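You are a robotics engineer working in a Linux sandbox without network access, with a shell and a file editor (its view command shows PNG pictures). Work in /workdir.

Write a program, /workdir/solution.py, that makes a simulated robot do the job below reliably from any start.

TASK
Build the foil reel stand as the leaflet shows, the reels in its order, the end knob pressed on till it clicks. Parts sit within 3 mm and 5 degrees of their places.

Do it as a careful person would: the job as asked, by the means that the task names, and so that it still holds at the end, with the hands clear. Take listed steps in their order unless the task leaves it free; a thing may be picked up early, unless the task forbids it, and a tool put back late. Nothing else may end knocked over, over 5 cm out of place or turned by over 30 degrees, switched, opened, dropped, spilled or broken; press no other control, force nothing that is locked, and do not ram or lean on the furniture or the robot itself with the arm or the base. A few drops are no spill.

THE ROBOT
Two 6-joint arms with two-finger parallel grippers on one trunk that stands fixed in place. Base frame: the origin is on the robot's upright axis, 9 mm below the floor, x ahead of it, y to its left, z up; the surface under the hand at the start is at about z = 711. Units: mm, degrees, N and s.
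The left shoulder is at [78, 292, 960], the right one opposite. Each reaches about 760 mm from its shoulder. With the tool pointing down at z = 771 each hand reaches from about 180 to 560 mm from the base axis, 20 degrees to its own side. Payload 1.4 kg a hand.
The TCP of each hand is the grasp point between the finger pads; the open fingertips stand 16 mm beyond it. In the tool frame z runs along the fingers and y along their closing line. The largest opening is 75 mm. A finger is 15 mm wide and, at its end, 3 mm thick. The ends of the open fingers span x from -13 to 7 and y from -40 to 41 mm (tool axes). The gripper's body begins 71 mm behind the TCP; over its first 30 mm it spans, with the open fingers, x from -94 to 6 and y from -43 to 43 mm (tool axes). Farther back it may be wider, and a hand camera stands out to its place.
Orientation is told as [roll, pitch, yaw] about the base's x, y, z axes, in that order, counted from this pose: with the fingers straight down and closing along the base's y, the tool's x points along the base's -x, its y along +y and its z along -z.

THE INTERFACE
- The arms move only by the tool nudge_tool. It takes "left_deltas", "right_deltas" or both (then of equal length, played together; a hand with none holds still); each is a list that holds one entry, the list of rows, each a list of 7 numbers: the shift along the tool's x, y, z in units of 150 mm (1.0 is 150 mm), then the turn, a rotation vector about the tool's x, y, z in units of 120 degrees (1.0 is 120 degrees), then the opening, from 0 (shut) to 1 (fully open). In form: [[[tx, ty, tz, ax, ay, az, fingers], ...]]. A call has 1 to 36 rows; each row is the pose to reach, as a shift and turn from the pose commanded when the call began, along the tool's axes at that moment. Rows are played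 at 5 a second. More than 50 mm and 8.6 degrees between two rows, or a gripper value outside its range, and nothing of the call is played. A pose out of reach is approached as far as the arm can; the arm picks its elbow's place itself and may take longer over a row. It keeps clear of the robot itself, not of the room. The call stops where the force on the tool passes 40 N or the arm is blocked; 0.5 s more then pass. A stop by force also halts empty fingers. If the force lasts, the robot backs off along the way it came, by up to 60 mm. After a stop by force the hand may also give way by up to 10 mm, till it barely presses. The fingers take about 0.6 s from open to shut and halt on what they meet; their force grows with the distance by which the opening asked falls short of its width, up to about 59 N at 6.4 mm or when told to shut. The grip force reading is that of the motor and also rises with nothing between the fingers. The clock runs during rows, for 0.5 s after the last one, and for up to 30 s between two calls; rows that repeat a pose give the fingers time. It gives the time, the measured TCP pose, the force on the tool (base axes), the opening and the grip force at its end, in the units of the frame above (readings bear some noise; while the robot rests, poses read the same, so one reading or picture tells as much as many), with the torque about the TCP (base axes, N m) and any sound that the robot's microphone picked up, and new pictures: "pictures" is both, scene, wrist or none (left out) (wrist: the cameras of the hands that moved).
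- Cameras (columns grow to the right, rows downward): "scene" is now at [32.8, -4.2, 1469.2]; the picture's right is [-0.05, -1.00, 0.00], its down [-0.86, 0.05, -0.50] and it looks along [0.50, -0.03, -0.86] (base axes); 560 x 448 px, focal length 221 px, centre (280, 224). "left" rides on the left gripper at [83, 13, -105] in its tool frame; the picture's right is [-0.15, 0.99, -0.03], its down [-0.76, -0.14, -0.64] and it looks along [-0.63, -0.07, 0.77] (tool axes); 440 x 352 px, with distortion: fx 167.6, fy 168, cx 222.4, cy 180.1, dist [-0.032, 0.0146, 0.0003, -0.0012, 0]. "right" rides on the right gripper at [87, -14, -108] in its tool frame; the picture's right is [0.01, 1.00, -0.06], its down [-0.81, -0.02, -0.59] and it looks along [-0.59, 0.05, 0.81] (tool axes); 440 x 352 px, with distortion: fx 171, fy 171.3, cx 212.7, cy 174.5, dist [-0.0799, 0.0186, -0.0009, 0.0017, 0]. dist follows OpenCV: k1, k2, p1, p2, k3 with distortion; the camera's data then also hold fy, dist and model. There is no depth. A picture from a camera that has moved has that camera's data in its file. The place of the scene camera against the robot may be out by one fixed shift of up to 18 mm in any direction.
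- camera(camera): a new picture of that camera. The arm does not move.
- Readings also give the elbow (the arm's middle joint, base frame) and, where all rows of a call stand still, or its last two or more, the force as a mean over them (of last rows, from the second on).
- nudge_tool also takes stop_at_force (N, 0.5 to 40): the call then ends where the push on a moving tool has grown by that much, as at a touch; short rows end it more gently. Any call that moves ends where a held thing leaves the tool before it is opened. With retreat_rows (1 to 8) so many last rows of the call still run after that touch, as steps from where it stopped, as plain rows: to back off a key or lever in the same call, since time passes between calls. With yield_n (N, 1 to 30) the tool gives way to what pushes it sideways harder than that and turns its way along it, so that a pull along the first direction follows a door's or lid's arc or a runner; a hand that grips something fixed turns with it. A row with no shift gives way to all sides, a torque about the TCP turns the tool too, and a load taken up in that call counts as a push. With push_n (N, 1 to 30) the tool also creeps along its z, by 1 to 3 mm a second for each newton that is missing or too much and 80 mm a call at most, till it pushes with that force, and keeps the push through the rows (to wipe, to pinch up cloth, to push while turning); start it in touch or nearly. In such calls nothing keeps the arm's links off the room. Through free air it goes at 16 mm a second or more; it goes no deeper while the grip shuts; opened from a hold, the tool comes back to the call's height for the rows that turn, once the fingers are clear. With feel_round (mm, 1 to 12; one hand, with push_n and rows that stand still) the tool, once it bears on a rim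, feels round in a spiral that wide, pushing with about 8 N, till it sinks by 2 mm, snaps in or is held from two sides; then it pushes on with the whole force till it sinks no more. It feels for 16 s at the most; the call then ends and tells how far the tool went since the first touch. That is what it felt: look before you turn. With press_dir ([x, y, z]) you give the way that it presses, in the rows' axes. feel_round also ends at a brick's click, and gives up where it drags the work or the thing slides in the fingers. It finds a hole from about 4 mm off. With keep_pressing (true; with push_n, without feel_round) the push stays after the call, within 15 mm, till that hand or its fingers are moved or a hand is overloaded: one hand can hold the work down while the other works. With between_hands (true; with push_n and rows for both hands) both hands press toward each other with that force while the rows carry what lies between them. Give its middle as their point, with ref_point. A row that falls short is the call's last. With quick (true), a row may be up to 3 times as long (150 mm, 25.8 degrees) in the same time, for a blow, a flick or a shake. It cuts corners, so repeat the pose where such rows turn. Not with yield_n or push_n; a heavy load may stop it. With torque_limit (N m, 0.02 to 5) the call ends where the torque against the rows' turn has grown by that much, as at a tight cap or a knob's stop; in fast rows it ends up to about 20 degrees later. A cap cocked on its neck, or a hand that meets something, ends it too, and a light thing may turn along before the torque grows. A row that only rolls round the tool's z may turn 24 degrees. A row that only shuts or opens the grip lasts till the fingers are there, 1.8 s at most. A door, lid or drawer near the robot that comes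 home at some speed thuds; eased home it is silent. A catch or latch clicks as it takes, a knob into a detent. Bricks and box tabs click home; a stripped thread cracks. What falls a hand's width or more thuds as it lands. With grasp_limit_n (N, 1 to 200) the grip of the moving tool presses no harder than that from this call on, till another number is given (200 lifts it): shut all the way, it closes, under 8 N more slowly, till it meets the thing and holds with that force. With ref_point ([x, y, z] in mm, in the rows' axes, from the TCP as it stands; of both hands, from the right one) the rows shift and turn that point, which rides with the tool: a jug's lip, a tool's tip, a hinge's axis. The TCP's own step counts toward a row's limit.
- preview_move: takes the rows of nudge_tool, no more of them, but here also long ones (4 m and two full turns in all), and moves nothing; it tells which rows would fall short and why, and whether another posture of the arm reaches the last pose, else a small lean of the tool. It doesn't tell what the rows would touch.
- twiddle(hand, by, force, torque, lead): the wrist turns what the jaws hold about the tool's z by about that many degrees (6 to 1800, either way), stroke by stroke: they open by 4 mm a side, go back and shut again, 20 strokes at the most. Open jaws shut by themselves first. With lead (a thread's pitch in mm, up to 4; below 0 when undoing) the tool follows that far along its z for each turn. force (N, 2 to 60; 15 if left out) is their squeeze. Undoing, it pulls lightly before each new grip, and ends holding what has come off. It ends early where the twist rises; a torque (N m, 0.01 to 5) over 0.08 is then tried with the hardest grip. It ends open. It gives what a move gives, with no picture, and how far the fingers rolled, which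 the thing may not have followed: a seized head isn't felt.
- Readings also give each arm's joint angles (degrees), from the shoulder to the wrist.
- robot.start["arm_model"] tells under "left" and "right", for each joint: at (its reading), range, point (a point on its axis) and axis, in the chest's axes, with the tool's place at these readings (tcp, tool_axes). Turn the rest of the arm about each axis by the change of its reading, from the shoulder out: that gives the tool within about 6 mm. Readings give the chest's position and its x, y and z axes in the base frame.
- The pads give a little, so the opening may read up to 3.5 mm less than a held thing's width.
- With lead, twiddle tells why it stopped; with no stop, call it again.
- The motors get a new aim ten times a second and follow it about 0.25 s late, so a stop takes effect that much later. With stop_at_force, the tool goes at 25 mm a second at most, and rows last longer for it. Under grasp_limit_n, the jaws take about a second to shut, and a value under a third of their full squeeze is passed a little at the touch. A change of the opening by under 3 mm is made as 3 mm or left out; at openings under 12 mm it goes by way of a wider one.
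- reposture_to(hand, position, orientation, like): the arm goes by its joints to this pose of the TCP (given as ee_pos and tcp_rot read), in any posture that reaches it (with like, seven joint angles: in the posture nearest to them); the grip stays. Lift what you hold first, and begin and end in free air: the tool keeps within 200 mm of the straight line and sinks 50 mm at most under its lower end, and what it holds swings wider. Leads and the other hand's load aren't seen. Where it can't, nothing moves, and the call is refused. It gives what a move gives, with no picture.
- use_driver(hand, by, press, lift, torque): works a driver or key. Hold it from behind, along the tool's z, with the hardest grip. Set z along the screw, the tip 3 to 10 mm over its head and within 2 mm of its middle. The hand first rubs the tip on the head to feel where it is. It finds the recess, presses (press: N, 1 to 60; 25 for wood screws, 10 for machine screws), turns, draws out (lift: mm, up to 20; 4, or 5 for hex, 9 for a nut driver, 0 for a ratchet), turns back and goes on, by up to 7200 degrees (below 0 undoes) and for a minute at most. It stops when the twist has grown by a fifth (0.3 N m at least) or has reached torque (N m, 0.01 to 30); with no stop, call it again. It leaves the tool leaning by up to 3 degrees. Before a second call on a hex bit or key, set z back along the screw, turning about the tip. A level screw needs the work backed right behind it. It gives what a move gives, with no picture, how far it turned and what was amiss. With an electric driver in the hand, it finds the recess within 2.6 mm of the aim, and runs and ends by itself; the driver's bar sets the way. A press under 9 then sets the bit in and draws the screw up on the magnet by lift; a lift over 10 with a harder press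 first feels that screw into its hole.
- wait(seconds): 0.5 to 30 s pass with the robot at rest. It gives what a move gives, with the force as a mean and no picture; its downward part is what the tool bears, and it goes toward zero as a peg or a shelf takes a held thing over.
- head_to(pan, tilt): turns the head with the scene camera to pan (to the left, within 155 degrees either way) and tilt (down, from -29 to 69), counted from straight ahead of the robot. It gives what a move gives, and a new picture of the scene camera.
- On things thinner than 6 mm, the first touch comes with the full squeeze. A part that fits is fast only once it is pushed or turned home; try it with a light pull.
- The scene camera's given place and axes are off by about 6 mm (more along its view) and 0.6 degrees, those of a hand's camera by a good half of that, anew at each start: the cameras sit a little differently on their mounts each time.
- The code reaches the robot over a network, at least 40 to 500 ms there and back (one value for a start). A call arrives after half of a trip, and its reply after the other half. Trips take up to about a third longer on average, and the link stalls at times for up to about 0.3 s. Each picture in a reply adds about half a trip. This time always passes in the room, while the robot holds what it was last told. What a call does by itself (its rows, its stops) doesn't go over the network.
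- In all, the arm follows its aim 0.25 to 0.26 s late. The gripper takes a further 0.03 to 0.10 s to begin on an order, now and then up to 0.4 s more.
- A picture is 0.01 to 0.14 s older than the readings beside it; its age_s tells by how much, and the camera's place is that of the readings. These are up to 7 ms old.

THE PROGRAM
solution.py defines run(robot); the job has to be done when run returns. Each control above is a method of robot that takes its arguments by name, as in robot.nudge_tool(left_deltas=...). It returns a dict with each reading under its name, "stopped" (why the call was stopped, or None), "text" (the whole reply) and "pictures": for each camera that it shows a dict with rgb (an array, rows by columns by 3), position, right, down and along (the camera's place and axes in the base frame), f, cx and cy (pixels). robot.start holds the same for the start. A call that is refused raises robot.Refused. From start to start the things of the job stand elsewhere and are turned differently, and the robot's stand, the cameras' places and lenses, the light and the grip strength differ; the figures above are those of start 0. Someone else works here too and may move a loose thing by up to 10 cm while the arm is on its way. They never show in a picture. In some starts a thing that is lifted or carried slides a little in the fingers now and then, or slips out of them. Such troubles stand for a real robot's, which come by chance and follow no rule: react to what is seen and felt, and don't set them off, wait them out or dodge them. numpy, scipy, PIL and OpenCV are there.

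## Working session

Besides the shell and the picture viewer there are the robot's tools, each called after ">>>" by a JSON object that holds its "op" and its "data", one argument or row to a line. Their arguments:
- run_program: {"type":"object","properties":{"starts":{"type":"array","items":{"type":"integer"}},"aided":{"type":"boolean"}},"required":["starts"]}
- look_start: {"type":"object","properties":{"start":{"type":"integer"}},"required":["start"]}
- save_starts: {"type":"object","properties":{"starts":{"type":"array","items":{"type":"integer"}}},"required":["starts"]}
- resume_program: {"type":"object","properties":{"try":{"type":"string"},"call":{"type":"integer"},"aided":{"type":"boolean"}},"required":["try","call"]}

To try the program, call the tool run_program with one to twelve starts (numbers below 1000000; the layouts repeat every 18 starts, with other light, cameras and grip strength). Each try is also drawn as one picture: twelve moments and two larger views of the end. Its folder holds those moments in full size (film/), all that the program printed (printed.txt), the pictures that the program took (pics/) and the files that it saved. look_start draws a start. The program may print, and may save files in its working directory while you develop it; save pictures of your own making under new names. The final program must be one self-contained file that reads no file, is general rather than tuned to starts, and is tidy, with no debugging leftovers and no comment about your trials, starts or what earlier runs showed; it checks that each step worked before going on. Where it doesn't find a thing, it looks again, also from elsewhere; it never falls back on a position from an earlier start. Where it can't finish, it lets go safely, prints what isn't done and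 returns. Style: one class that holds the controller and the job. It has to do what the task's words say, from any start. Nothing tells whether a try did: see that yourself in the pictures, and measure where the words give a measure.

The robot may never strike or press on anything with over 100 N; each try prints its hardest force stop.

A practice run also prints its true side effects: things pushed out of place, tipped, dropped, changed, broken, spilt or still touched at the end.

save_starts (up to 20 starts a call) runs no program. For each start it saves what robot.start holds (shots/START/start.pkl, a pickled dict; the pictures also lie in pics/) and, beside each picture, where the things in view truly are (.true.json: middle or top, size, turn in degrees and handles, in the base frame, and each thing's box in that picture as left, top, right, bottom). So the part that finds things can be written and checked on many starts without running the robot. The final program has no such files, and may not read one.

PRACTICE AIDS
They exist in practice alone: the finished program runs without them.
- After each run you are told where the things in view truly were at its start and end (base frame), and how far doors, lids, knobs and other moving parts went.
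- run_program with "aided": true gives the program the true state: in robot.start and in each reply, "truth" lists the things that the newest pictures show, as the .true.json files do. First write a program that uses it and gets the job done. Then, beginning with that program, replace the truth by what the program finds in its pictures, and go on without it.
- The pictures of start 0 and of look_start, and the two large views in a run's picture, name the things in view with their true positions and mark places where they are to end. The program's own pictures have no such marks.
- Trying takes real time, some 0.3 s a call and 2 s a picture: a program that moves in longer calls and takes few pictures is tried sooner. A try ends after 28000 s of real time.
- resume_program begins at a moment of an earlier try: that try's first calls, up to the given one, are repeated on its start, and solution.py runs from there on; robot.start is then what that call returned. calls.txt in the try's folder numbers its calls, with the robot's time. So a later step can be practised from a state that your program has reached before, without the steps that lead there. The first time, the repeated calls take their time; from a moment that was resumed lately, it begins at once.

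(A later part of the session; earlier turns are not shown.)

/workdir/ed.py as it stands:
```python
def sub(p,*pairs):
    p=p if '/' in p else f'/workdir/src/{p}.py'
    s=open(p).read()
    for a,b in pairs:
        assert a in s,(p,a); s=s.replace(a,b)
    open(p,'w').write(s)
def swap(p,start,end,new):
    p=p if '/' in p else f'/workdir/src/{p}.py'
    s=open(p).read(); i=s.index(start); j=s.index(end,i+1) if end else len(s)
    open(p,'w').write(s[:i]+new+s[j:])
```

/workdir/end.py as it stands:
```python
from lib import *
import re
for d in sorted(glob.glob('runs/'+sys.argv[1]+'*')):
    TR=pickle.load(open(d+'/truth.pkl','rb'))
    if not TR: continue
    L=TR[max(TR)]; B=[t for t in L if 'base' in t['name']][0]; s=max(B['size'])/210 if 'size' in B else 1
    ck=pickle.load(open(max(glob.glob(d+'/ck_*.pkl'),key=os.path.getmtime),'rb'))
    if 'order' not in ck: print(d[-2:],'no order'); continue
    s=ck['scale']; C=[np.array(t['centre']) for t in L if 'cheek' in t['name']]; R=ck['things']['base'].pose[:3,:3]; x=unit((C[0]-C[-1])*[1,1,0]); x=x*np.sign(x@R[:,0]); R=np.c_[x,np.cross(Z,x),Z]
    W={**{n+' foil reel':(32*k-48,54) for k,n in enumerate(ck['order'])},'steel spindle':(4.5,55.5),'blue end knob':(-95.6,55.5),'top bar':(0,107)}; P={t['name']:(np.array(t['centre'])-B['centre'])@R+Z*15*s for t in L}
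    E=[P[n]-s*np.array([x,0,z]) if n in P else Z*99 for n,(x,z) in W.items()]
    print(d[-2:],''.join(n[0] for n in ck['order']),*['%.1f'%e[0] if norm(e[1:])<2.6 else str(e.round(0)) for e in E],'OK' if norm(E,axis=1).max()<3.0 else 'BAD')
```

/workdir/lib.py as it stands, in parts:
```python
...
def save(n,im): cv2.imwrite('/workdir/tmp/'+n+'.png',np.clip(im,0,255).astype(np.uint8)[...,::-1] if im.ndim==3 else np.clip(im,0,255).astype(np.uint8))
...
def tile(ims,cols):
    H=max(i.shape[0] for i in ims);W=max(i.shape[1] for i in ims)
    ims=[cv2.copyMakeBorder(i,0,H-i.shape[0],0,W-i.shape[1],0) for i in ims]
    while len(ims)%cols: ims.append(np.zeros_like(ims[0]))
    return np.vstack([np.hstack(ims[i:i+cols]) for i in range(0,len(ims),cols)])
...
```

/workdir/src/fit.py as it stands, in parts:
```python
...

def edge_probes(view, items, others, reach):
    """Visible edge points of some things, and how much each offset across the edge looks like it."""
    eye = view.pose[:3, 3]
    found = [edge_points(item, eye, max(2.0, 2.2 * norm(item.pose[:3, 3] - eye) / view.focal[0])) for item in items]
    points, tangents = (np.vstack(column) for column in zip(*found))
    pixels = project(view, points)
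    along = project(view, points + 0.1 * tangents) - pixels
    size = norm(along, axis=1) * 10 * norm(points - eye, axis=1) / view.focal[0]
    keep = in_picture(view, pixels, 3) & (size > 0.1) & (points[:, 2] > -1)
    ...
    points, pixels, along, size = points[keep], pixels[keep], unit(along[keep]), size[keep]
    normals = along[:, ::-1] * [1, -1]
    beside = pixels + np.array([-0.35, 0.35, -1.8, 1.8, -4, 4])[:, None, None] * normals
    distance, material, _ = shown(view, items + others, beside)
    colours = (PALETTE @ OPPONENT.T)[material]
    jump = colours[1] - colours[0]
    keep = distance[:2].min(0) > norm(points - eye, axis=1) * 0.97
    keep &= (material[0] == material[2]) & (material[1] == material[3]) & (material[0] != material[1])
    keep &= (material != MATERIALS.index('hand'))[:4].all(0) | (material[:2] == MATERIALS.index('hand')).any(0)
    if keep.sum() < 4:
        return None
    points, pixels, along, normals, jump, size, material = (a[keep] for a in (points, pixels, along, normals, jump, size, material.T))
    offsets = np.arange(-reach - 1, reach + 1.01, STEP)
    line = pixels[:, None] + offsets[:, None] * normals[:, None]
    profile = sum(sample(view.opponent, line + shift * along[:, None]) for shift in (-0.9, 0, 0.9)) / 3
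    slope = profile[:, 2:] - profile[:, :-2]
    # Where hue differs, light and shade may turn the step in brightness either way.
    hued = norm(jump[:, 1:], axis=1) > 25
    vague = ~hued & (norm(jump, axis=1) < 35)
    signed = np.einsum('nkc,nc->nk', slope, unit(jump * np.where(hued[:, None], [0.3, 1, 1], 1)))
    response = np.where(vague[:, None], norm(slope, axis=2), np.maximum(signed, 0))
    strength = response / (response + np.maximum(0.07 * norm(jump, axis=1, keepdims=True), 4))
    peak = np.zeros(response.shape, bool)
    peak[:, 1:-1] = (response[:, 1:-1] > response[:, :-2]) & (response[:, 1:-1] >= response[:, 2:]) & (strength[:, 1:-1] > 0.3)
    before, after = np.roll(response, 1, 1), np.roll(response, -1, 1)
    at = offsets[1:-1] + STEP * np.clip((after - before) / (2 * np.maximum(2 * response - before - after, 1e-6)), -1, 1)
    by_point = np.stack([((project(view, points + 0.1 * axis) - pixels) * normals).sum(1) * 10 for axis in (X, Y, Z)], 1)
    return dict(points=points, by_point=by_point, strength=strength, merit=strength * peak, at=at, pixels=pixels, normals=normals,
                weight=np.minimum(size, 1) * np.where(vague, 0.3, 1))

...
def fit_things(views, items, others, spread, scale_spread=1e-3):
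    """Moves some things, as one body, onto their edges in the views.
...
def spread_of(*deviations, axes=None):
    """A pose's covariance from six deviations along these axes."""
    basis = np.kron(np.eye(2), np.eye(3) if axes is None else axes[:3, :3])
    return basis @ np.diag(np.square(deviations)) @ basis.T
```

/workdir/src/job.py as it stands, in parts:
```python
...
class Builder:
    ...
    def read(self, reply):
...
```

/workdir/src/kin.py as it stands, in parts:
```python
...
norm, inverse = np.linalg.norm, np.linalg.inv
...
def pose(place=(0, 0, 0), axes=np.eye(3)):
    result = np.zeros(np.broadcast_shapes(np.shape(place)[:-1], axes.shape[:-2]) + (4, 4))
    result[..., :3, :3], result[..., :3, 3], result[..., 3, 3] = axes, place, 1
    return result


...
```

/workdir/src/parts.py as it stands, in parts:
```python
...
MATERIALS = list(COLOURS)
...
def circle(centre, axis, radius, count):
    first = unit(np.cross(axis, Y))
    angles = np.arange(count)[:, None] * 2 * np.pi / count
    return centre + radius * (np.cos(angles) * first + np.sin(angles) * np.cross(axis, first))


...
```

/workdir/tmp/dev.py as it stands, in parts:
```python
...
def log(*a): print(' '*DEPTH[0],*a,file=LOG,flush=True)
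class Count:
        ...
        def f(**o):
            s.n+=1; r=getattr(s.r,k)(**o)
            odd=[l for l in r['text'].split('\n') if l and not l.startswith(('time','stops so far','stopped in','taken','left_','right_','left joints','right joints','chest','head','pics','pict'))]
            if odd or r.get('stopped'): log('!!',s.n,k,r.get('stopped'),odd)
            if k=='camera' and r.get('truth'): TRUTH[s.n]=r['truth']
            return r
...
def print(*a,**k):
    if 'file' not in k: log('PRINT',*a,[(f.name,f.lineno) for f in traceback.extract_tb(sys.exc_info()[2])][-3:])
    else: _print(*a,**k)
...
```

```bash
cd /workdir; ./sm 046 "" 14; ./py end.py 046
```

```text
runs/046_start100: ba26 ch48 ch70 co86 da102 re117 si137 sp156 kn242 
 60 SLID cheek [2.4 0 3.5 -0.5 -1.6 0.2]
 77 SLID cheek [3.6 -0.6 1.9 0 -2.3 -0.6]
 249 PRINT drop knob [410 -23.2 145.4]
 !! 250 nudge_tool None [heard: thud]
 PRINT Trouble: the knob is not where it was [(play, 1315), (read, 2032), (read, 1298)]
 271 found knob [363.3 42.8 11.4] tilt 2 [([373.0, 37.0, 714.0], 87)]
 PRINT Trouble: maximum recursion depth exceeded [(cross, 1690), (moveaxis, 1537), (normalize_axis_tuple, 1469)]
 PRINT Trouble: maximum recursion depth exceeded [(cross, 1690), (moveaxis, 1537), (normalize_axis_tuple, 1469)]
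 PRINT Trouble: maximum recursion depth exceeded [(cross, 1690), (moveaxis, 1537), (normalize_axis_tuple, 1469)]
 PRINT Trouble: maximum recursion depth exceeded [(cross, 1690), (moveaxis, 1537), (normalize_axis_tuple, 1469)]
 PRINT Trouble: maximum recursion depth exceeded [(cross, 1690), (moveaxis, 1537), (normalize_axis_tuple, 1469)]
 PRINT Trouble: maximum recursion depth exceeded [(cross, 1690), (moveaxis, 1537), (normalize_axis_tuple, 1469)]
 PRINT Trouble: maximum recursion depth exceeded [(cross, 1690), (moveaxis, 1537), (normalize_axis_tuple, 1469)]
 PRINT Not done Not fitted: knob, bar []
runs/046_start101: ba26 ch37 ch53 re71 da89 co159 si175 
 110 fit dark 0.50/83 0.52/81 0.48/83 0.21/75 None
 112 fit dark 0.47/152 0.47/151 0.47/152 0.36/144 None
 115 fit dark 0.53/177 0.54/176 0.53/177 0.25/179 None
 PRINT Trouble: the dark is not where it was [(set_part, 1941), (set_reel, 1711), (add_to_stand, 1666)]
 133 found dark [472.2 96.4 51.7] tilt 1 [([474.0, 96.0, 756.0], 90)]
 PRINT Trouble: the fingers missed the dark [(slide_reel, 1825), (pinch_in_stand, 1591), (pinch, 1585)]
 PRINT Trouble: the fingers missed the dark [(slide_reel, 1825), (pinch_in_stand, 1591), (pinch, 1585)]
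 PRINT Trouble: the fingers missed the dark [(slide_reel, 1825), (pinch_in_stand, 1591), (pinch, 1585)]
 PRINT Trouble: the fingers missed the dark [(slide_reel, 1825), (pinch_in_stand, 1591), (pinch, 1585)]
 PRINT Trouble: the fingers missed the dark [(slide_reel, 1825), (pinch_in_stand, 1591), (pinch, 1585)]
 PRINT Trouble: the fingers missed the dark [(slide_reel, 1825), (pinch_in_stand, 1591), (pinch, 1585)]
 PRINT Trouble: the fingers missed the dark [(slide_reel, 1825), (pinch_in_stand, 1591), (pinch, 1585)]
 307 PRINT drop silver [404.9 241 188.5]
 !! 308 nudge_tool None [heard: thud]
runs/046_start102: ba26 ch39 ch59 re81 da97 co117 si136 
 190 PRINT drop silver [461.4 -158.6 172 ]
 !! 191 nudge_tool None [heard: thud]
 PRINT Trouble: the silver is not where it was [(play, 1315), (read, 2032), (read, 1298)]
 204 found silver [461.1 -158.6 172.4] tilt 2 [([459.0, -173.0, 736.0], 139)]
 PRINT Trouble: the right arm has no clear way [(find_again, 1504), (observe, 1561), (travel, 1395)]
 213 found silver [461.1 -158.6 172.4] tilt 2 [([459.0, -173.0, 736.0], 139)]
 PRINT Trouble: the right arm has no clear way [(find_again, 1504), (observe, 1561), (travel, 1395)]
 222 found silver [461.1 -158.6 172.4] tilt 2 [([459.0, -173.0, 736.0], 139)]
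 PRINT Trouble: the right arm has no clear way [(find_again, 1504), (observe, 1561), (travel, 1395)]
 231 found silver [461.1 -158.6 172.4] tilt 2 [([459.0, -173.0, 736.0], 139)]
 PRINT Trouble: the right arm has no clear way [(find_again, 1504), (observe, 1561), (travel, 1395)]
 240 found silver [461.1 -158.6 172.4] tilt 2 [([459.0, -173.0, 736.0], 139)]
 PRINT Trouble: the right arm has no clear way [(find_again, 1504), (observe, 1561), (travel, 1395)]
 249 found silver [461.1 -158.6 172.4] tilt 2 [([459.0, -173.0, 736.0], 139)]
runs/046_start103: ba26 ch51 ch70 re106 da122 co146 
 91 SLID cheek [6.8 -0.6 -7.3 -1.2 -4.8 -1.4]
 PRINT Trouble: the left arm doesnt reach that far [(slide, 2024), (slide, 1401), (straight, 1263)]
 143 fit dark 0.00/0 0.00/0 0.67/3 0.39/17 None
 153 PRINT drop copper [448.5 63 129 ]
 !! 154 nudge_tool None [heard: thud]
 PRINT Trouble: the copper is not where it was [(play, 1315), (read, 2032), (read, 1298)]
 173 found copper [487.8 95.4 15.2] tilt 88 [([493.0, 102.0, 726.0], 0)]
 PRINT Trouble: no arm can take the copper to its place [(set_reel, 1702), (fetch, 1608), (pinch, 1570)]
 PRINT Trouble: no arm can take the copper to its place [(set_reel, 1702), (fetch, 1608), (pinch, 1570)]
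 PRINT Trouble: no arm can take the copper to its place [(set_reel, 1702), (fetch, 1608), (pinch, 1570)]
 PRINT Trouble: no arm can take the copper to its place [(set_reel, 1702), (fetch, 1608), (pinch, 1570)]
 PRINT Trouble: no arm can take the copper to its place [(set_reel, 1702), (fetch, 1608), (pinch, 1570)]
 PRINT Trouble: no arm can take the copper to its place [(set_reel, 1702), (fetch, 1608), (pinch, 1570)]
 PRINT Trouble: no arm can take the copper to its place [(set_reel, 1702), (fetch, 1608), (pinch, 1570)]
runs/046_start104: ba26 ch39 ch64 re80 da97 co113 si130 sp156 kn259 
 48 SLID cheek [1.3 -1.8 -4.8 -0.3 1.1 -0.1]
 268 PRINT drop knob [420.2 12.7 151.4]
 !! 269 nudge_tool None [heard: thud]
 PRINT Trouble: the knob is not where it was [(play, 1315), (read, 2032), (read, 1298)]
 282 found knob [437.7 148.9 11.8] tilt 3 [([434.0, 156.0, 711.0], 87)]
 PRINT Trouble: no arm can take the knob to its place [(set_knob, 1791), (fetch, 1608), (pinch, 1570)]
 PRINT Trouble: no arm can take the knob to its place [(set_knob, 1791), (fetch, 1608), (pinch, 1570)]
 PRINT Trouble: no arm can take the knob to its place [(set_knob, 1791), (fetch, 1608), (pinch, 1570)]
 PRINT Trouble: no arm can take the knob to its place [(set_knob, 1791), (fetch, 1608), (pinch, 1570)]
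 PRINT Trouble: no arm can take the knob to its place [(set_knob, 1791), (fetch, 1608), (pinch, 1570)]
 PRINT Trouble: no arm can take the knob to its place [(set_knob, 1791), (fetch, 1608), (pinch, 1570)]
 PRINT Trouble: no arm can take the knob to its place [(set_knob, 1791), (fetch, 1608), (pinch, 1570)]
 PRINT Not done Not fitted: knob, bar []
runs/046_start105: ba26 ch51 ch68 co85 da104 re121 
 128 PRINT drop red [416 -80.2 234.1]
 !! 129 nudge_tool None [heard: thud]
 PRINT Trouble: the red is not where it was [(play, 1315), (read, 2032), (read, 1298)]
 151 found red [415 -80 233.7] tilt 0 [([410.0, -96.0, 746.0], 161)]
 PRINT Trouble: the right arm has no clear way [(find_again, 1504), (observe, 1561), (travel, 1395)]
 168 found red [415 -80 233.7] tilt 0 [([410.0, -96.0, 746.0], 161)]
 PRINT Trouble: the right arm has no clear way [(find_again, 1504), (observe, 1561), (travel, 1395)]
 185 found red [415 -80 233.7] tilt 0 [([410.0, -96.0, 746.0], 161)]
 PRINT Trouble: the right arm has no clear way [(find_again, 1504), (observe, 1561), (travel, 1395)]
 202 found red [415 -80 233.7] tilt 0 [([410.0, -96.0, 746.0], 161)]
 PRINT Trouble: the right arm has no clear way [(find_again, 1504), (observe, 1561), (travel, 1395)]
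 220 found red [415 -80 233.7] tilt 0 [([410.0, -96.0, 746.0], 161)]
 PRINT Trouble: the right arm has no clear way [(find_again, 1504), (observe, 1561), (travel, 1395)]
 238 found red [415 -80 233.7] tilt 0 [([410.0, -96.0, 746.0], 161)]
runs/046_start98: ba28 ch40 ch62 co83 da100 re116 si134 sp173 
 182 PRINT drop spindle [418.8 -416 81.6]
 PRINT Trouble: the spindle is not where it was [(play, 1315), (read, 2032), (read, 1298)]
 206 found spindle [425.1 -339.9 83.7] tilt 1 [([454.0, -346.0, 716.0], 92)]
 PRINT Trouble: the spindle was not found [(recover, 1919), (find_again, 2055), (find_again, 1510)]
 226 found spindle [425.1 -339.9 83.7] tilt 1 [([454.0, -346.0, 716.0], 92)]
 PRINT Trouble: the spindle was not found [(recover, 1919), (find_again, 2055), (find_again, 1510)]
 246 found spindle [425.1 -339.9 83.7] tilt 1 [([454.0, -346.0, 716.0], 92)]
 PRINT Trouble: the spindle was not found [(recover, 1919), (find_again, 2055), (find_again, 1510)]
 266 found spindle [425.1 -339.9 83.7] tilt 1 [([454.0, -346.0, 716.0], 92)]
 PRINT Trouble: the spindle was not found [(recover, 1919), (find_again, 2055), (find_again, 1510)]
 286 found spindle [425.1 -339.9 83.7] tilt 1 [([454.0, -346.0, 716.0], 92)]
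 PRINT Trouble: the spindle was not found [(recover, 1919), (find_again, 2055), (find_again, 1510)]
 306 found spindle [425.1 -339.9 83.7] tilt 1 [([454.0, -346.0, 716.0], 92)]
 PRINT Trouble: the spindle was not found [(recover, 1919), (find_again, 2055), (find_again, 1510)]
runs/046_start99: ba26 ch41 ch60 co78 
 67 SLID cheek [3.5 -0.2 0.8 0.4 -0.6 -0.1]
 84 PRINT drop copper [429.9 116.3 160.9]
 !! 85 nudge_tool None [heard: thud]
 PRINT Trouble: the copper is not where it was [(play, 1315), (read, 2032), (read, 1298)]
 98 found copper [431.8 176.3 14.9] tilt 87 [([423.0, 170.0, 726.0], 0)]
 PRINT Trouble: no arm can take the copper to its place [(set_reel, 1702), (fetch, 1608), (pinch, 1570)]
 PRINT Trouble: no arm can take the copper to its place [(set_reel, 1702), (fetch, 1608), (pinch, 1570)]
 PRINT Trouble: no arm can take the copper to its place [(set_reel, 1702), (fetch, 1608), (pinch, 1570)]
 PRINT Trouble: no arm can take the copper to its place [(set_reel, 1702), (fetch, 1608), (pinch, 1570)]
 PRINT Trouble: no arm can take the copper to its place [(set_reel, 1702), (fetch, 1608), (pinch, 1570)]
 PRINT Trouble: no arm can take the copper to its place [(set_reel, 1702), (fetch, 1608), (pinch, 1570)]
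 PRINT Trouble: no arm can take the copper to its place [(set_reel, 1702), (fetch, 1608), (pinch, 1570)]
 PRINT Not done Not fitted: copper, dark, red, silver, spindle, knob, bar []Traceback (most recent call last):
  File "/workdir/end.py", line 4, in <module>
    TR=pickle.load(open(d+'/truth.pkl','rb'))
                   ~~~~^^^^^^^^^^^^^^^^^^^^^
FileNotFoundError: [Errno 2] No such file or directory: 'runs/046_start100/truth.pkl'
```

```bash
cd /workdir; ./lg 101 400 | cut -c1-150 | grep -v "CK" | sed -n '/ 9[0-9] fit dark/,/16[0-9] recover/p' | head -70
```

```text
 91 fit dark 0.68/131 0.68/132 [0.4 -0.5 -0.3 0 0 0.1]
 92 settle [-0.6 -0.4 0.2 0.1 0 0.3] 0 ->1.0
 93 fingers left 0 55.4 14.7 [0.2 -0.3 -0.1]
 96 fit dark 0.92/172 [-1.2 0.1 0.2 0 -0.8 0.1]
 96 fit base 0.78/209 0.79/208 [0.2 0.1 0.2 0 0 0 ]
 97 slide [-2.1 1 -2 0 0.3 0.1]
 102 settle [-0.3 -2.3 2 -0.2 -0.1 -0.1] 5 ->1.0
 103 slide [-2.1 -1.2 5.9 0.2 0.6 0 ]
 104 slide [-5.5 -3.4 -1 -0.6 1 0.7]
 106 settle [5.1 -4 0 -0.7 -0.9 -0.7] 2 ->1.2
 107 slide [1 0.9 2.9 0.1 -0.5 0 ]
 108 fingers left 70.4 70.3 0.0 [0.6 -0.3 -0.3]
 110 fit base 0.94/192 [1 0.5 0.1 0 0 0 ]
 110 fit dark 0.50/83 0.52/81 0.48/83 0.21/75 None
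 112 fit base 0.93/284 [-0.5 -0.9 -0.1 0 0 0.2]
 112 fit dark 0.47/152 0.47/151 0.47/152 0.36/144 None
 115 fit base 0.85/316 0.87/308 [0.9 0.2 0 0 0 0.2]
 115 fit dark 0.53/177 0.54/176 0.53/177 0.25/179 None
 PRINT Trouble: the dark is not where it was [('set_part', 1941), ('set_reel', 1711), ('add_to_stand', 1666)]
 115 recover
 133 found dark [472.2 96.4 51.7] tilt 1 [([474.0, 96.0, 756.0], 90)]
 135 fit dark 0.53/88 0.55/86 [-0.1 0.3 -1.2 0 0 -0.6]
 137 settle [1.5 0.2 -0.1 -0.2 0 0.2] 1 ->0.7
 138 fingers left 0 55.4 16.2 [0.3 -0.3 0 ]
 139 slide [-2.2 -1.5 -3.6 -0.5 0.6 0 ]
 141 fit dark 0.69/167 0.68/166 0.68/166 0.19/149 0.15/143 [-1.3 0.1 -1.7 0 -2.6 0.1]
 141 fit base 0.63/206 0.82/187 [15.9 0.1 0.8 0 0 -0.5]
 147 settle [-1 1.5 1.4 0.2 0.3 -0.3] 5 ->1.3
 148 slide [-2.6 -3.2 8.4 -0.4 0.7 -0.1]
 149 slide [2.4 3.4 6.7 0.6 -0.6 0.3]
 155 settle [-4 1.1 -7.7 0.3 0.7 -0.3] 6 ->2.5
 156 slide [0.5 1.7 4.4 0 0.2 -0.1]
 157 fingers left 70.4 70.6 0.0 [0.7 -0.3 0.6]
 159 fit base 0.69/191 0.70/187 [-1.6 0.3 -0.1 0 0 0 ]
 159 fit dark 0.85/46 0.89/48 0.68/74 0.42/82 [0.8 0.1 -0.1 0 0.5 0.2]
 159 offset dark [0.8 0.1 -0.1 0 0.5 0.2]
 161 fit copper 0.94/134 [-0.2 -0.9 -0.3 0 0 -0.3]
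 162 settle [0.7 0 0.3 -0.1 -0.1 0.2] 0 ->0.9
 163 fingers left 0 55.4 14.3 [1.8 -0.3 -0.1]
 166 fit copper 0.98/168 [-1.5 0 -0.4 0 -0.9 0.2]
 166 fit base 0.80/162 0.81/156 [0 -0.3 0 0 0 0 ]
 167 settle [-0.2 0.1 0.4 0 0 -0.1] 0 ->0.4
 171 settle [0.7 -1.7 -1.3 0.1 -0.2 -0.3] 2 ->1.3
 173 fingers left 70.4 70.3 0.1 [0.5 -0.3 0.2]
 175 fit base 0.73/216 0.71/221 [-0.7 0.3 -0.1 0 0 0.1]
 175 fit copper 0.84/130 0.95/129 [0 0.2 -3.5 0 0.7 -0.4]
 175 offset copper [0 0.2 -3.5 0 0.7 -0.4]
 177 fit base 0.50/189 0.63/237 [-14 -0.9 -0.6 -0.2 -0.3 0 ]
 177 gauge [0 11.1 -10.6]
 179 fit base 0.78/202 0.78/201 [-1.5 0.5 0.2 0 0 0 ]
 182 settle [-0.8 0.7 1.6 0 -0.1 0 ] 2 ->0.5
 183 fingers left 0 54.8 12.7 [1.2 0.2 -0.2]
 190 settle [2 -2.2 1 -0.1 -0.4 0 ] 6 ->1.4
 191 fingers left 69.8 70.0 0.1 [-0.1 -0.3 0 ]
 194 fit base 0.78/210 0.79/210 [-0.1 -0.3 0.1 0 0 0 ]
 195 settle [-0.4 0.7 -0.5 -0.1 0 0.1] 0 ->1.1
 196 fingers left 0 55.4 13.9 [1.1 -0.5 0 ]
 199 settle [0.3 0.5 1.9 -0.3 0 0.1] 2 ->1.2
 200 fingers left 70.4 70.3 0.0 [0 -0.1 0 ]
 203 fit base 0.60/227 0.60/223 [1.3 -0.4 -0.2 0 0 -0.2]
 203 gauge [-0.2 11.1 4.7]
 205 fit base 0.82/207 0.82/206 [-0.9 -0.1 0.1 0 0 0.1]
 206 settle [-0.1 0.8 -0.5 0.3 0.1 0.1] 0 ->1.1
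 207 fingers left 0 55.1 13.7 [1.3 -0.1 0.3]
 211 settle [-0.3 0.2 1.9 -0.3 0 0.1] 3 ->1.0
 212 fingers left 70.1 70.3 0.0 [0.1 0.2 -0.1]
 215 fit base 0.78/185 0.78/184 [0 0.6 0 0 0 0 ]
 219 settle [-0.1 1.3 -0.8 0.4 -0.2 -0.2] 3 ->1.1
 220 fingers left 0 37.3 0.0 [-1.9 0.5 -1.1]
 PRINT Trouble: the fingers missed the dark [('slide_reel', 1825), ('pinch_in_stand', 1591), ('pinch', 1585)]
```

```bash
cd /workdir && ./py vw.py 046_start101 3 440 110:dark 112:dark 115:dark; cat vw.py
```

```text
from lib import *
# vw.py RUN scale crop n[:name] ...
d=sorted(glob.glob('runs/*'+sys.argv[1].strip('-')+'*'))[-1]; sc=float(sys.argv[2]); crop=int(sys.argv[3]); ims=[]
for a in sys.argv[4:]:
    n,_,name=a.partition(':'); raw=n.endswith('r'); v,T=pickle.load(open(f'{d}/v{n.strip("r")}.pkl','rb'))
    I=[t for k,t in T.items() if name and k.startswith(name.replace('_',' '))][:1]; I+=[t for t in T.values() if not any(t is i for i in I)]
    im=cv2.resize(v.rgb,None,fx=sc,fy=sc,interpolation=cv2.INTER_CUBIC) if raw else draw(v,I,sc,rot=False)
    if crop:
        c=((project(v,I[0].pose[:3,3]) if name else v.centre)*sc).astype(int); c=np.clip(c,crop//2,np.array(im.shape[1::-1])-crop//2); im=im[c[1]-crop//2:c[1]+crop//2,c[0]-crop//2:c[0]+crop//2]
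    im=np.ascontiguousarray(im); cv2.putText(im,n,(3,14),0,.5,(255,0,0),1); ims.append(im)
save('a',tile(ims,min(len(ims),max(1,1500//ims[0].shape[1]))))
```

View /workdir/tmp/a.png

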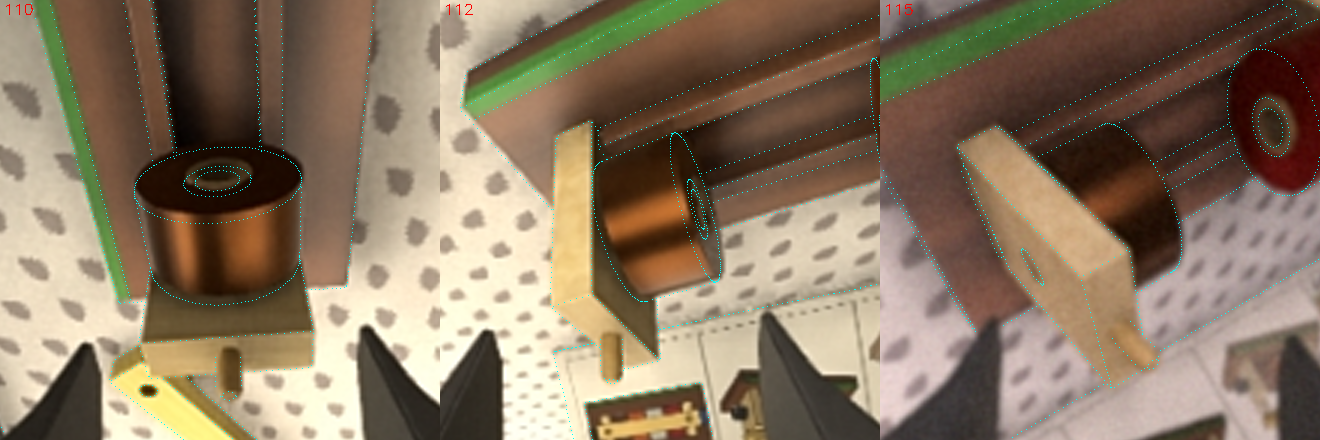

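```bash
cd /workdir && ./py vw.py 046_start101 1.6 0 141 159 166 177; grep -h "fit \(dark\|red\|copper\|silver\)" runs/0{37,40,45,46}_*/log.txt | awk '{split($4,a,"/"); b=a[1]; for(i=5;i<=NF;i++){ if($i ~ /\//){split($i,c,"/"); if(c[1]>b && c[2]>20) b=c[1]} } k=int(b*20)/20; h[$3" "k]++} END{for(x in h) print x,h[x]}' | sort | awk '{s[$1]=s[$1]" "$2":"$3} END{for(k in s) print k,s[k]}'
```

```text
dark  0:3 0.25:1 0.45:1 0.5:2 0.55:3 0.6:3 0.65:9 0.7:1 0.75:14 0.8:17 0.85:18 0.9:28 0.95:16 1:1
red  0.6:2 0.65:3 0.7:8 0.75:3 0.8:10 0.85:14 0.9:30 0.95:36 1:16
copper  0.7:5 0.75:14 0.8:13 0.85:22 0.9:35 0.95:20 1:5
silver  0.55:1 0.6:1 0.65:1 0.7:5 0.75:4 0.8:10 0.85:7 0.9:27 0.95:28 1:3
```

View /workdir/tmp/a.png

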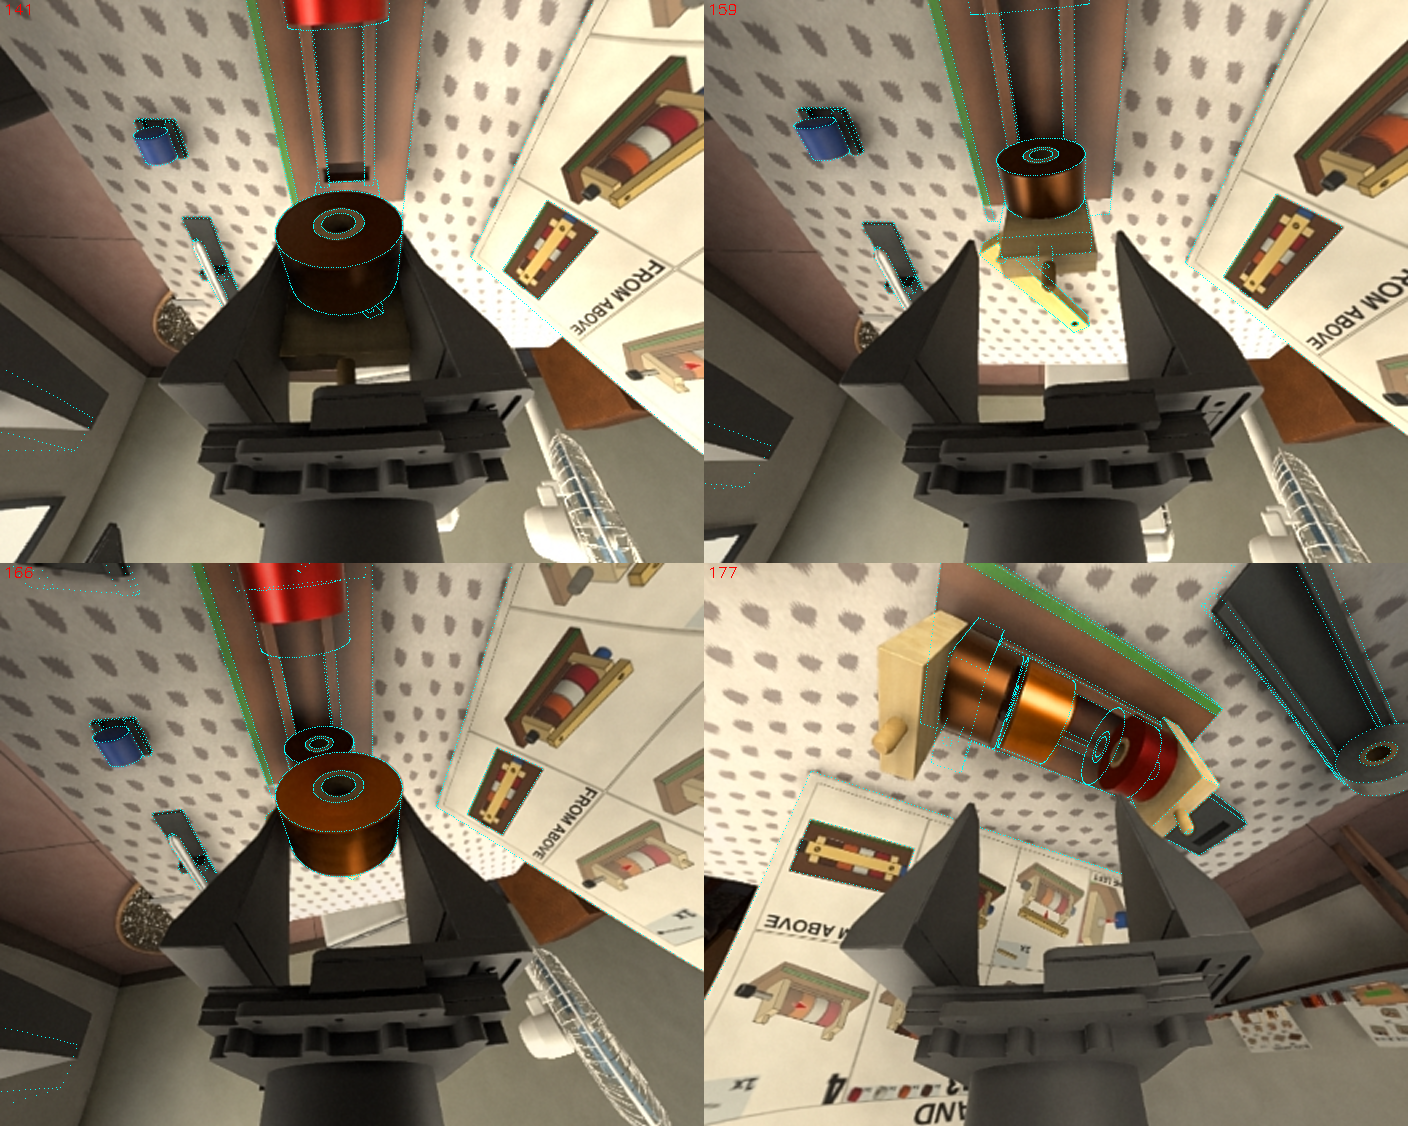

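```bash
cd /workdir && cat > tmp/d4.py <<'E'
from lib import *
sys.path.insert(0,'tmp'); from fl import ld
ims=[]
for n in (91,110,112,115):
    v,T=ld('runs/046_start101',n); it=T['dark']; f=fit_things([v],[it],[t for t in T.values() if t is not it],spread_of(1,.5,.7,.5,.7,.7,axes=it.pose)); sc=6
    im=cv2.resize(np.clip(255*(v.rgb/255)**.6,0,255).astype(np.uint8),None,fx=sc,fy=sc,interpolation=cv2.INTER_CUBIC)
    for p,b,w in zip(f.probes['pixels'],f.borne,f.probes['weight']): cv2.circle(im,tuple(((p+.5)*sc).astype(int).tolist()),2 if w>.35 else 1,(0,255,0) if b else (0,120,255),-1)
    c=(f.probes['pixels'].mean(0)*sc).astype(int); ims.append(im[c[1]-210:c[1]+210,c[0]-200:c[0]+200]); print(f.share,f.count)
save('a',tile(ims,4))
E
./py tmp/d4.py
```

```text
0.6691993596858615 132.49078614641732
0.49068777242584766 83.74935636402101
0.45659250995109324 70.6905267137821
0.8540406494400947 28.625109372804342
```

View /workdir/tmp/a.png

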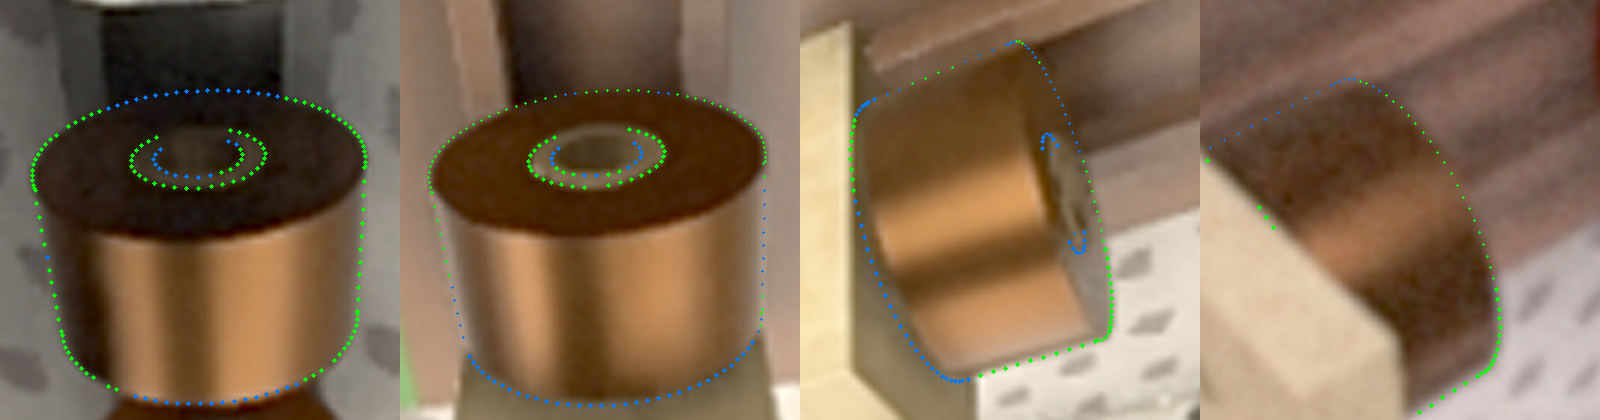

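```bash
cd /workdir && cat > tmp/d5.py <<'E'
from lib import *
import re
sys.path.insert(0,'tmp'); from fl import ld
R={}
for d in sorted(glob.glob('runs/04[056]_*')):
    L=open(d+'/log.txt').read().split('\n')
    for i,l in enumerate(L):
        m=re.match(r'\s*(\d+) fit (dark|silver|red|copper)',l)
        if m and 'fit base' in L[i-1] and 'fingers' in ''.join(L[i-3:i]) and L[i-1].split()[0]==m[1]:
            v,T=ld(d,m[1]); it=T[m[2]]; p=it.pose; O=[t for t in T.values() if t is not it]; out=[]
            for dz in (0*Z,14*Z,p[:3,1]*14):
                it.pose=pose(dz)@p; out.append(fit_things([v],[it],O,spread_of(1,.5,.7,.5,.7,.7,axes=it.pose)).share)
            R.setdefault(m[2],[]).append(out)
for k,a in R.items(): a=np.array(a); print(k,len(a),'true',np.sort(a[:,0])[:4],np.median(a[:,0]).round(2),'off',np.sort(a[:,1:].max(1))[-4:])
E
./py tmp/d5.py; python3 - <<'E'
from ed import *
sub('fit',("""    # Where hue differs, light and shade may turn the step in brightness either way.
""","""    # Where hue differs, light and shade may turn the step in brightness either way; so may glare on a reel of little hue.
"""),("""    vague = ~hued & (norm(jump, axis=1) < 35)
""","""    vague = (~hued & (norm(jump, axis=1) < 35)) | (borders(material, 'dark', 'silver') & ~borders(material, 'cloth', 'core'))
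"""),("np.maximum(0.07 * norm(jump, axis=1, keepdims=True), 4))","np.maximum(0.07 * norm(jump, axis=1) * ~vague, 4)[:, None])"),
("(material[:2] == MATERIALS.index('hand')).any(0)","borders(material.T, 'hand')"),
("def edge_probes(",'''def borders(material, *names):
    """For each edge point, whether one of these materials lies next to it."""
    return np.isin(material[:, :2], [MATERIALS.index(name) for name in names]).any(1)


def edge_probes('''))
E
./py tmp/d5.py
```

```text
red 20 true [0.4 0.5 0.6 0.6] 0.79 off [0.4 0.4 0.6 0.7]
dark 22 true [0.  0.  0.  0.5] 0.81 off [0.4 0.5 0.5 0.5]
copper 20 true [0.6 0.7 0.7 0.7] 0.8 off [0.5 0.5 0.5 0.5]
silver 17 true [0.7 0.8 0.8 0.9] 0.93 off [0.3 0.5 0.5 0.5]
red 20 true [0.4 0.5 0.6 0.6] 0.74 off [0.4 0.4 0.6 0.7]
dark 22 true [0.  0.  0.  0.7] 0.82 off [0.5 0.5 0.6 0.7]
copper 20 true [0.6 0.7 0.7 0.7] 0.78 off [0.5 0.5 0.5 0.5]
silver 17 true [0.9 0.9 0.9 0.9] 0.96 off [0.5 0.6 0.6 0.6]
```

```bash
cd /workdir && cat gg; ./gg 037 | cut -c1-260; ./gg 040 | cut -c1-260; ./gg 045| cut -c1-260;  ./gg 046| cut -c1-260
```

```text
#!/bin/bash
cd /workdir; for d in runs/$1_*; do echo "${d: -2}: $(grep -E ' gauge |CK.*(spindle|bar)' $d/log.txt | sed -E 's/.*CK.*/|/; s/.*gauge //' | tr '\n' ' ' | sed 's/  */ /g; s/-0\. /0 /g; s/\. / /g; s/\[ /[/g; s/ \]/]/g; s/\] \[/; /g' | tr -d '[]')"; done
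54: -1.5 1.3 0.9 | -2 -2 2.2 2.5; 5 3.5 2.5 0.7; 1.3 -0.5 -0.5 1.2 | -2.7 -4.5 -5.5 -7; -0.2 0 -1.3 -0.3 
55: 8.6 -0.2 0.6; 1 0 0.9 | 0.7 1.4 2.1 2.1; 0.7 1.2 1.4 0.4 | -2.8 -4 -4.8 -6.7; 1 4 3.1 1.6; 0.7 -0.2 -0.2 0 
56: 2.5 2.2 0.9; 0.5 -1.2 0.9 | -2.7 -4.7 4.9 2.4; -0.7 -0.5 -1.7 -0.8 | -0.5 -2.5 -4 -5.2; -0.5 0.5 -0.5 0 
58: 1 1.8 0.4 | 0.5 1.5 3.5 2; 0.5 1.3 -0.3 -0.3 | -0.2 -1.5 -3 -4.6; -0.7 -1.5 5.8 3.2; -0.7 -2.2 0 0; 0.5 -0.5 -0.3 -0.5 
59: -1.9 0.2 1.4; -1.4 0.2 1.1 | -1.9 -2.4 1.2 2.6; -0.7 -2.2 -3.6 2.6; -0.4 -0.7 -0.3 -1.5 | -2.6 -4.6 -5.3 -6.8; 1.2 0.7 -0.5 0.4 
62: -0.5 2.2 0.7; 0 2.2 0.4; -1.2 7.8 0.4; -1.7 3.4 1.4; -0.2 3.4 1.4; -2.9 -7.5 0.7; -3.1 -7.5 0.9; -2.4 2.9 1.1 
63: -2 2 2.2; -1 -10.5 0.9; -1.2 3.3 1.9; -1.2 -0.5 -0.1 | -2.7 -4.5 4.5 3; -0.5 0.5 -0.8 -0.5 | -3.5 -5 -6 -7.8; 1.8 1.3 1 0.7; -0.5 1.3 0.2 0.5 
64: -0.9 2.6 1.1; -1.1 2.1 0.9; -0.9 -0.9 0.9 | -1.1 -0.7 -0.9 2.1; -1.1 -0.7 -0.7 0.7 | -2.5 -4.7 -4.9 -6.6; 0.3 0 -0.5 2.3; 0 -0.2 -0.7 0 
65: -0.7 -0.5 -0.8 | -0.2 0.3 0 0.5 | -2.5 -4.3 -5.5 -7.1; 1 1 1.7 0.2; 1 1 0.7 0.5 
66: -1.5 0.5 0.7 | -1.7 0.5 2 1.7 | -0.7 -2.7 -4.3 -5.8; -2.2 -3.2 -4.8 3.5; -2.2 3 1.2 -0.3; 1 0.5 0.7 0.5 
67: -2.2 -0.7 0.9; -2.7 -0.7 1.2; -2.7 -1.5 0.9; -2.9 -1 1.2; -2.7 -1 1.4; -2.7 -0.7 1.7 | -2.9 -3.9 1.2 2.2; -0.9 1.2 0.2 0.5 | -2.9 -4.7 -6.2 -7; 1.5 0.3 1.2 0.9 
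68: -1.2 1.7 0.4 | -2.9 -0.7 3.2 1.7; 3.7 1.7 0.2 2.9; -0.5 0 0.7 1.2 | -2.7 -4.7 -6.2 -7.7; 0 -1.5 4.9 3.2; -2.9 -4.7 -1.2 2.7; 0 0.3 0.2 0.9 
57: -1.2 -0.2 -1.6 | -1 -1 -1.5 -0.3 | 0 -1.5 -2.2 -5; 0.8 0 -1.5 -1.8; 1 -0.5 1 -0.3 
60: -1.7 -0.7 0.9 | -1.2 -2.7 1 1.7; -1.7 0.3 1 1.7 | -2.6 -4.1 -6.1 -7.1; -0.4 0.3 0.5 0 
61: -0.2 3.2 0.7; 0.3 0 -2; 1.5 -0.5 1.6 | 0.8 1.2 1 3.1; 0.5 0.5 -0.3 -0.8 | -1.9 -3.4 -4.2 -5.7; 0.8 0 -0.7 -0.5 
69: -1.2 0.7 0.9 | -0.7 -0.7 0.7 2.1; -0.4 -0.7 1.9 0.9 | -0.9 -2.4 -3.4 -5.6; 0.3 -0.2 -0.7 -0.8 
70: 3.6 2.5 1.2; -1 -1 1.7 | -1.5 0.5 0.5 2.7; -1.2 0.8 -0.5 0.7 | -2 -4 -5.3 -7.1; 2.1 -0.2 -1.3 0.5; 2.3 1 0 1; 2.3 0.8 0 1; 1.3 0.5 -0.8 0.5 
71: -2.6 -0.2 0.2; 0.8 -0.2 -0.1 | -2.6 -3.6 3.1 1.4; 0 0.7 -0.3 1.4 | -3.1 -4.6 -5.8 -7.5; 0.8 1 4.1 2.6; 0.8 1 0 -0.3 
72: 
80: -0.2 1.5 2.1; 0.3 0.3 -0.8 | -0.4 1 1.7 0.7 | -3.1 -4.1 -5.1 -6.4; 2.2 1 0.7 0.2; 1 1.2 0.5 0.2 
81: -1.7 3 2.4; 0.3 -0.2 -0.1 | -0.2 1 1 1 | -0.7 -2.5 -2.8 -3.8; -0.7 0.5 0.7 0 
82: -1.1 -1.6 0.6 | -1.4 -2.3 0 2.1; -2.1 0.2 -0.7 -0.7 
85: 0.3 2.7 1.4; 0 -2.2 1.2; 0.3 0.3 0.9 | 0 0.8 1.5 2.2; 0 0.8 0.5 0.2 | -2.7 -3.7 -5.4 -6.5; 1 0 0.2 0.7 
86: -1.7 0.3 0.2 | -3.2 -5.2 3.4 1.9; 0.5 -0.2 0.2 0 | -2.7 -4.9 -6.4 -7.9; 4.5 3 1.5 0.2; 0.8 0.5 0.2 0.7 
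92: 1.5 0 0.9 | 
93: 
94: 1.8 1.5 1.4 | 
95: 
96: 
97: -1.7 3.2 0.9; 1.5 2.2 0.9; 0 -1 0.9 | 
00: -0.2 0 0.6 | -0.7 -1.4 0 2.1; -0.7 -1.2 2.6 0.9; -1.1 -1.9 -0.7 -0.3 
01: 0 11.1 -10.6; -0.2 11.1 4.7; 0 3 1.9; 0.5 -0.5 -3.8; -0.2 0 -3.6; 0.5 0.3 -3.8; 0.5 -0.5 -3.8; -0.2 -0.2 -4.6; 0.8 -0.5 0.4 
02: 0.3 3 0.7; 0 -0.5 -3.1; -0.7 -2.5 1.2; 0.3 2 0.2 
03: 
04: 0.3 -0.7 0.2 | -2.7 -4.9 3 1.9; 2 1 -0.3 -1.3 
05: 
98: 0.5 -1.9 0.9; 0.3 0.3 0.7 | 0.5 -0.2 1.5 1.9 
99: 
```

```bash
cd /workdir && ./lg 103 400 | cut -c1-150 | grep -v "CK" | sed -n '/ 7[0-9] fit cheek/,/ 106 offset/p' | head -50
```

```text
 70 fit cheek 0.95/79 [0 0.3 0.6 -0.1 0 0.1]
 70 offset cheek [0 0.3 0.6 -0.1 0 0.1]
 72 fit cheek 0.99/62 [0.4 0.2 0.2 0 0 0.4]
 73 settle [-0.4 -0.7 -0.3 -0.4 0 -0.1] 0 ->1.1
 74 fingers left 0 15.0 55.4 [1 0.1 0.6]
 77 fit cheek 0.88/104 0.88/103 0.95/90 0.68/97 0.59/97 [1.4 -0.2 0.6 -0.1 0.1 0.1]
 77 fit base 0.93/401 [-0.6 0.1 0 0 0 -0.1]
 84 settle [-0.6 -0.9 -0.3 0.1 0.1 0.3] 6 ->1.5
 85 slide [1.6 6.4 12.5 2.1 0.4 0.5]
 85 offset cheek [4 4.2 2.6 2.1 0.4 0.5]
 88 fit cheek 0.86/100 0.97/92 [-1.7 -0.3 8.3 0.3 -5.6 0.1]
 91 fit cheek 0.92/183 [0 0.4 9.1 0.3 -4.7 0.5]
 91 SLID cheek [6.8 -0.6 -7.3 -1.2 -4.8 -1.4]
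 91 fit base 0.92/385 [0.3 -0.4 0.2 0 0 0 ]
 95 settle [2.2 1.7 0.3 0.2 0.2 0.1] 3 ->1.1
 PRINT Trouble: the left arm doesn't reach that far [('slide', 2024), ('slide', 1401), ('straight', 1263)]
 95 recover
 97 fit cheek 0.95/87 [0.2 0.1 -0.8 0 -1 -0.1]
 97 fit base 0.93/380 [0.1 0.1 -0.1 0 0 0 ]
 99 settle [-0.6 1 -1 0.5 0.6 -0.3] 1 ->0.9
 100 slide [-1.3 4.4 3.5 1 0.2 0.5]
 100 offset cheek [1.2 1.4 -6.5 1 0.2 0.5]
 103 offset cheek [0.7 1 0.4 0.4 0.2 0.1]
 104 fingers left 29.7 29.7 0.1 [0 0.8 -0.7]
 106 fit base 0.94/328 [-0.3 -0.1 0.2 0 0 0.1]
 106 fit cheek 0.99/72 [-0.1 -0.3 -0.1 0 -0.1 0.6]
 106 offset cheek [-0.1 -0.3 -0.1 0 -0.1 0.6]
```

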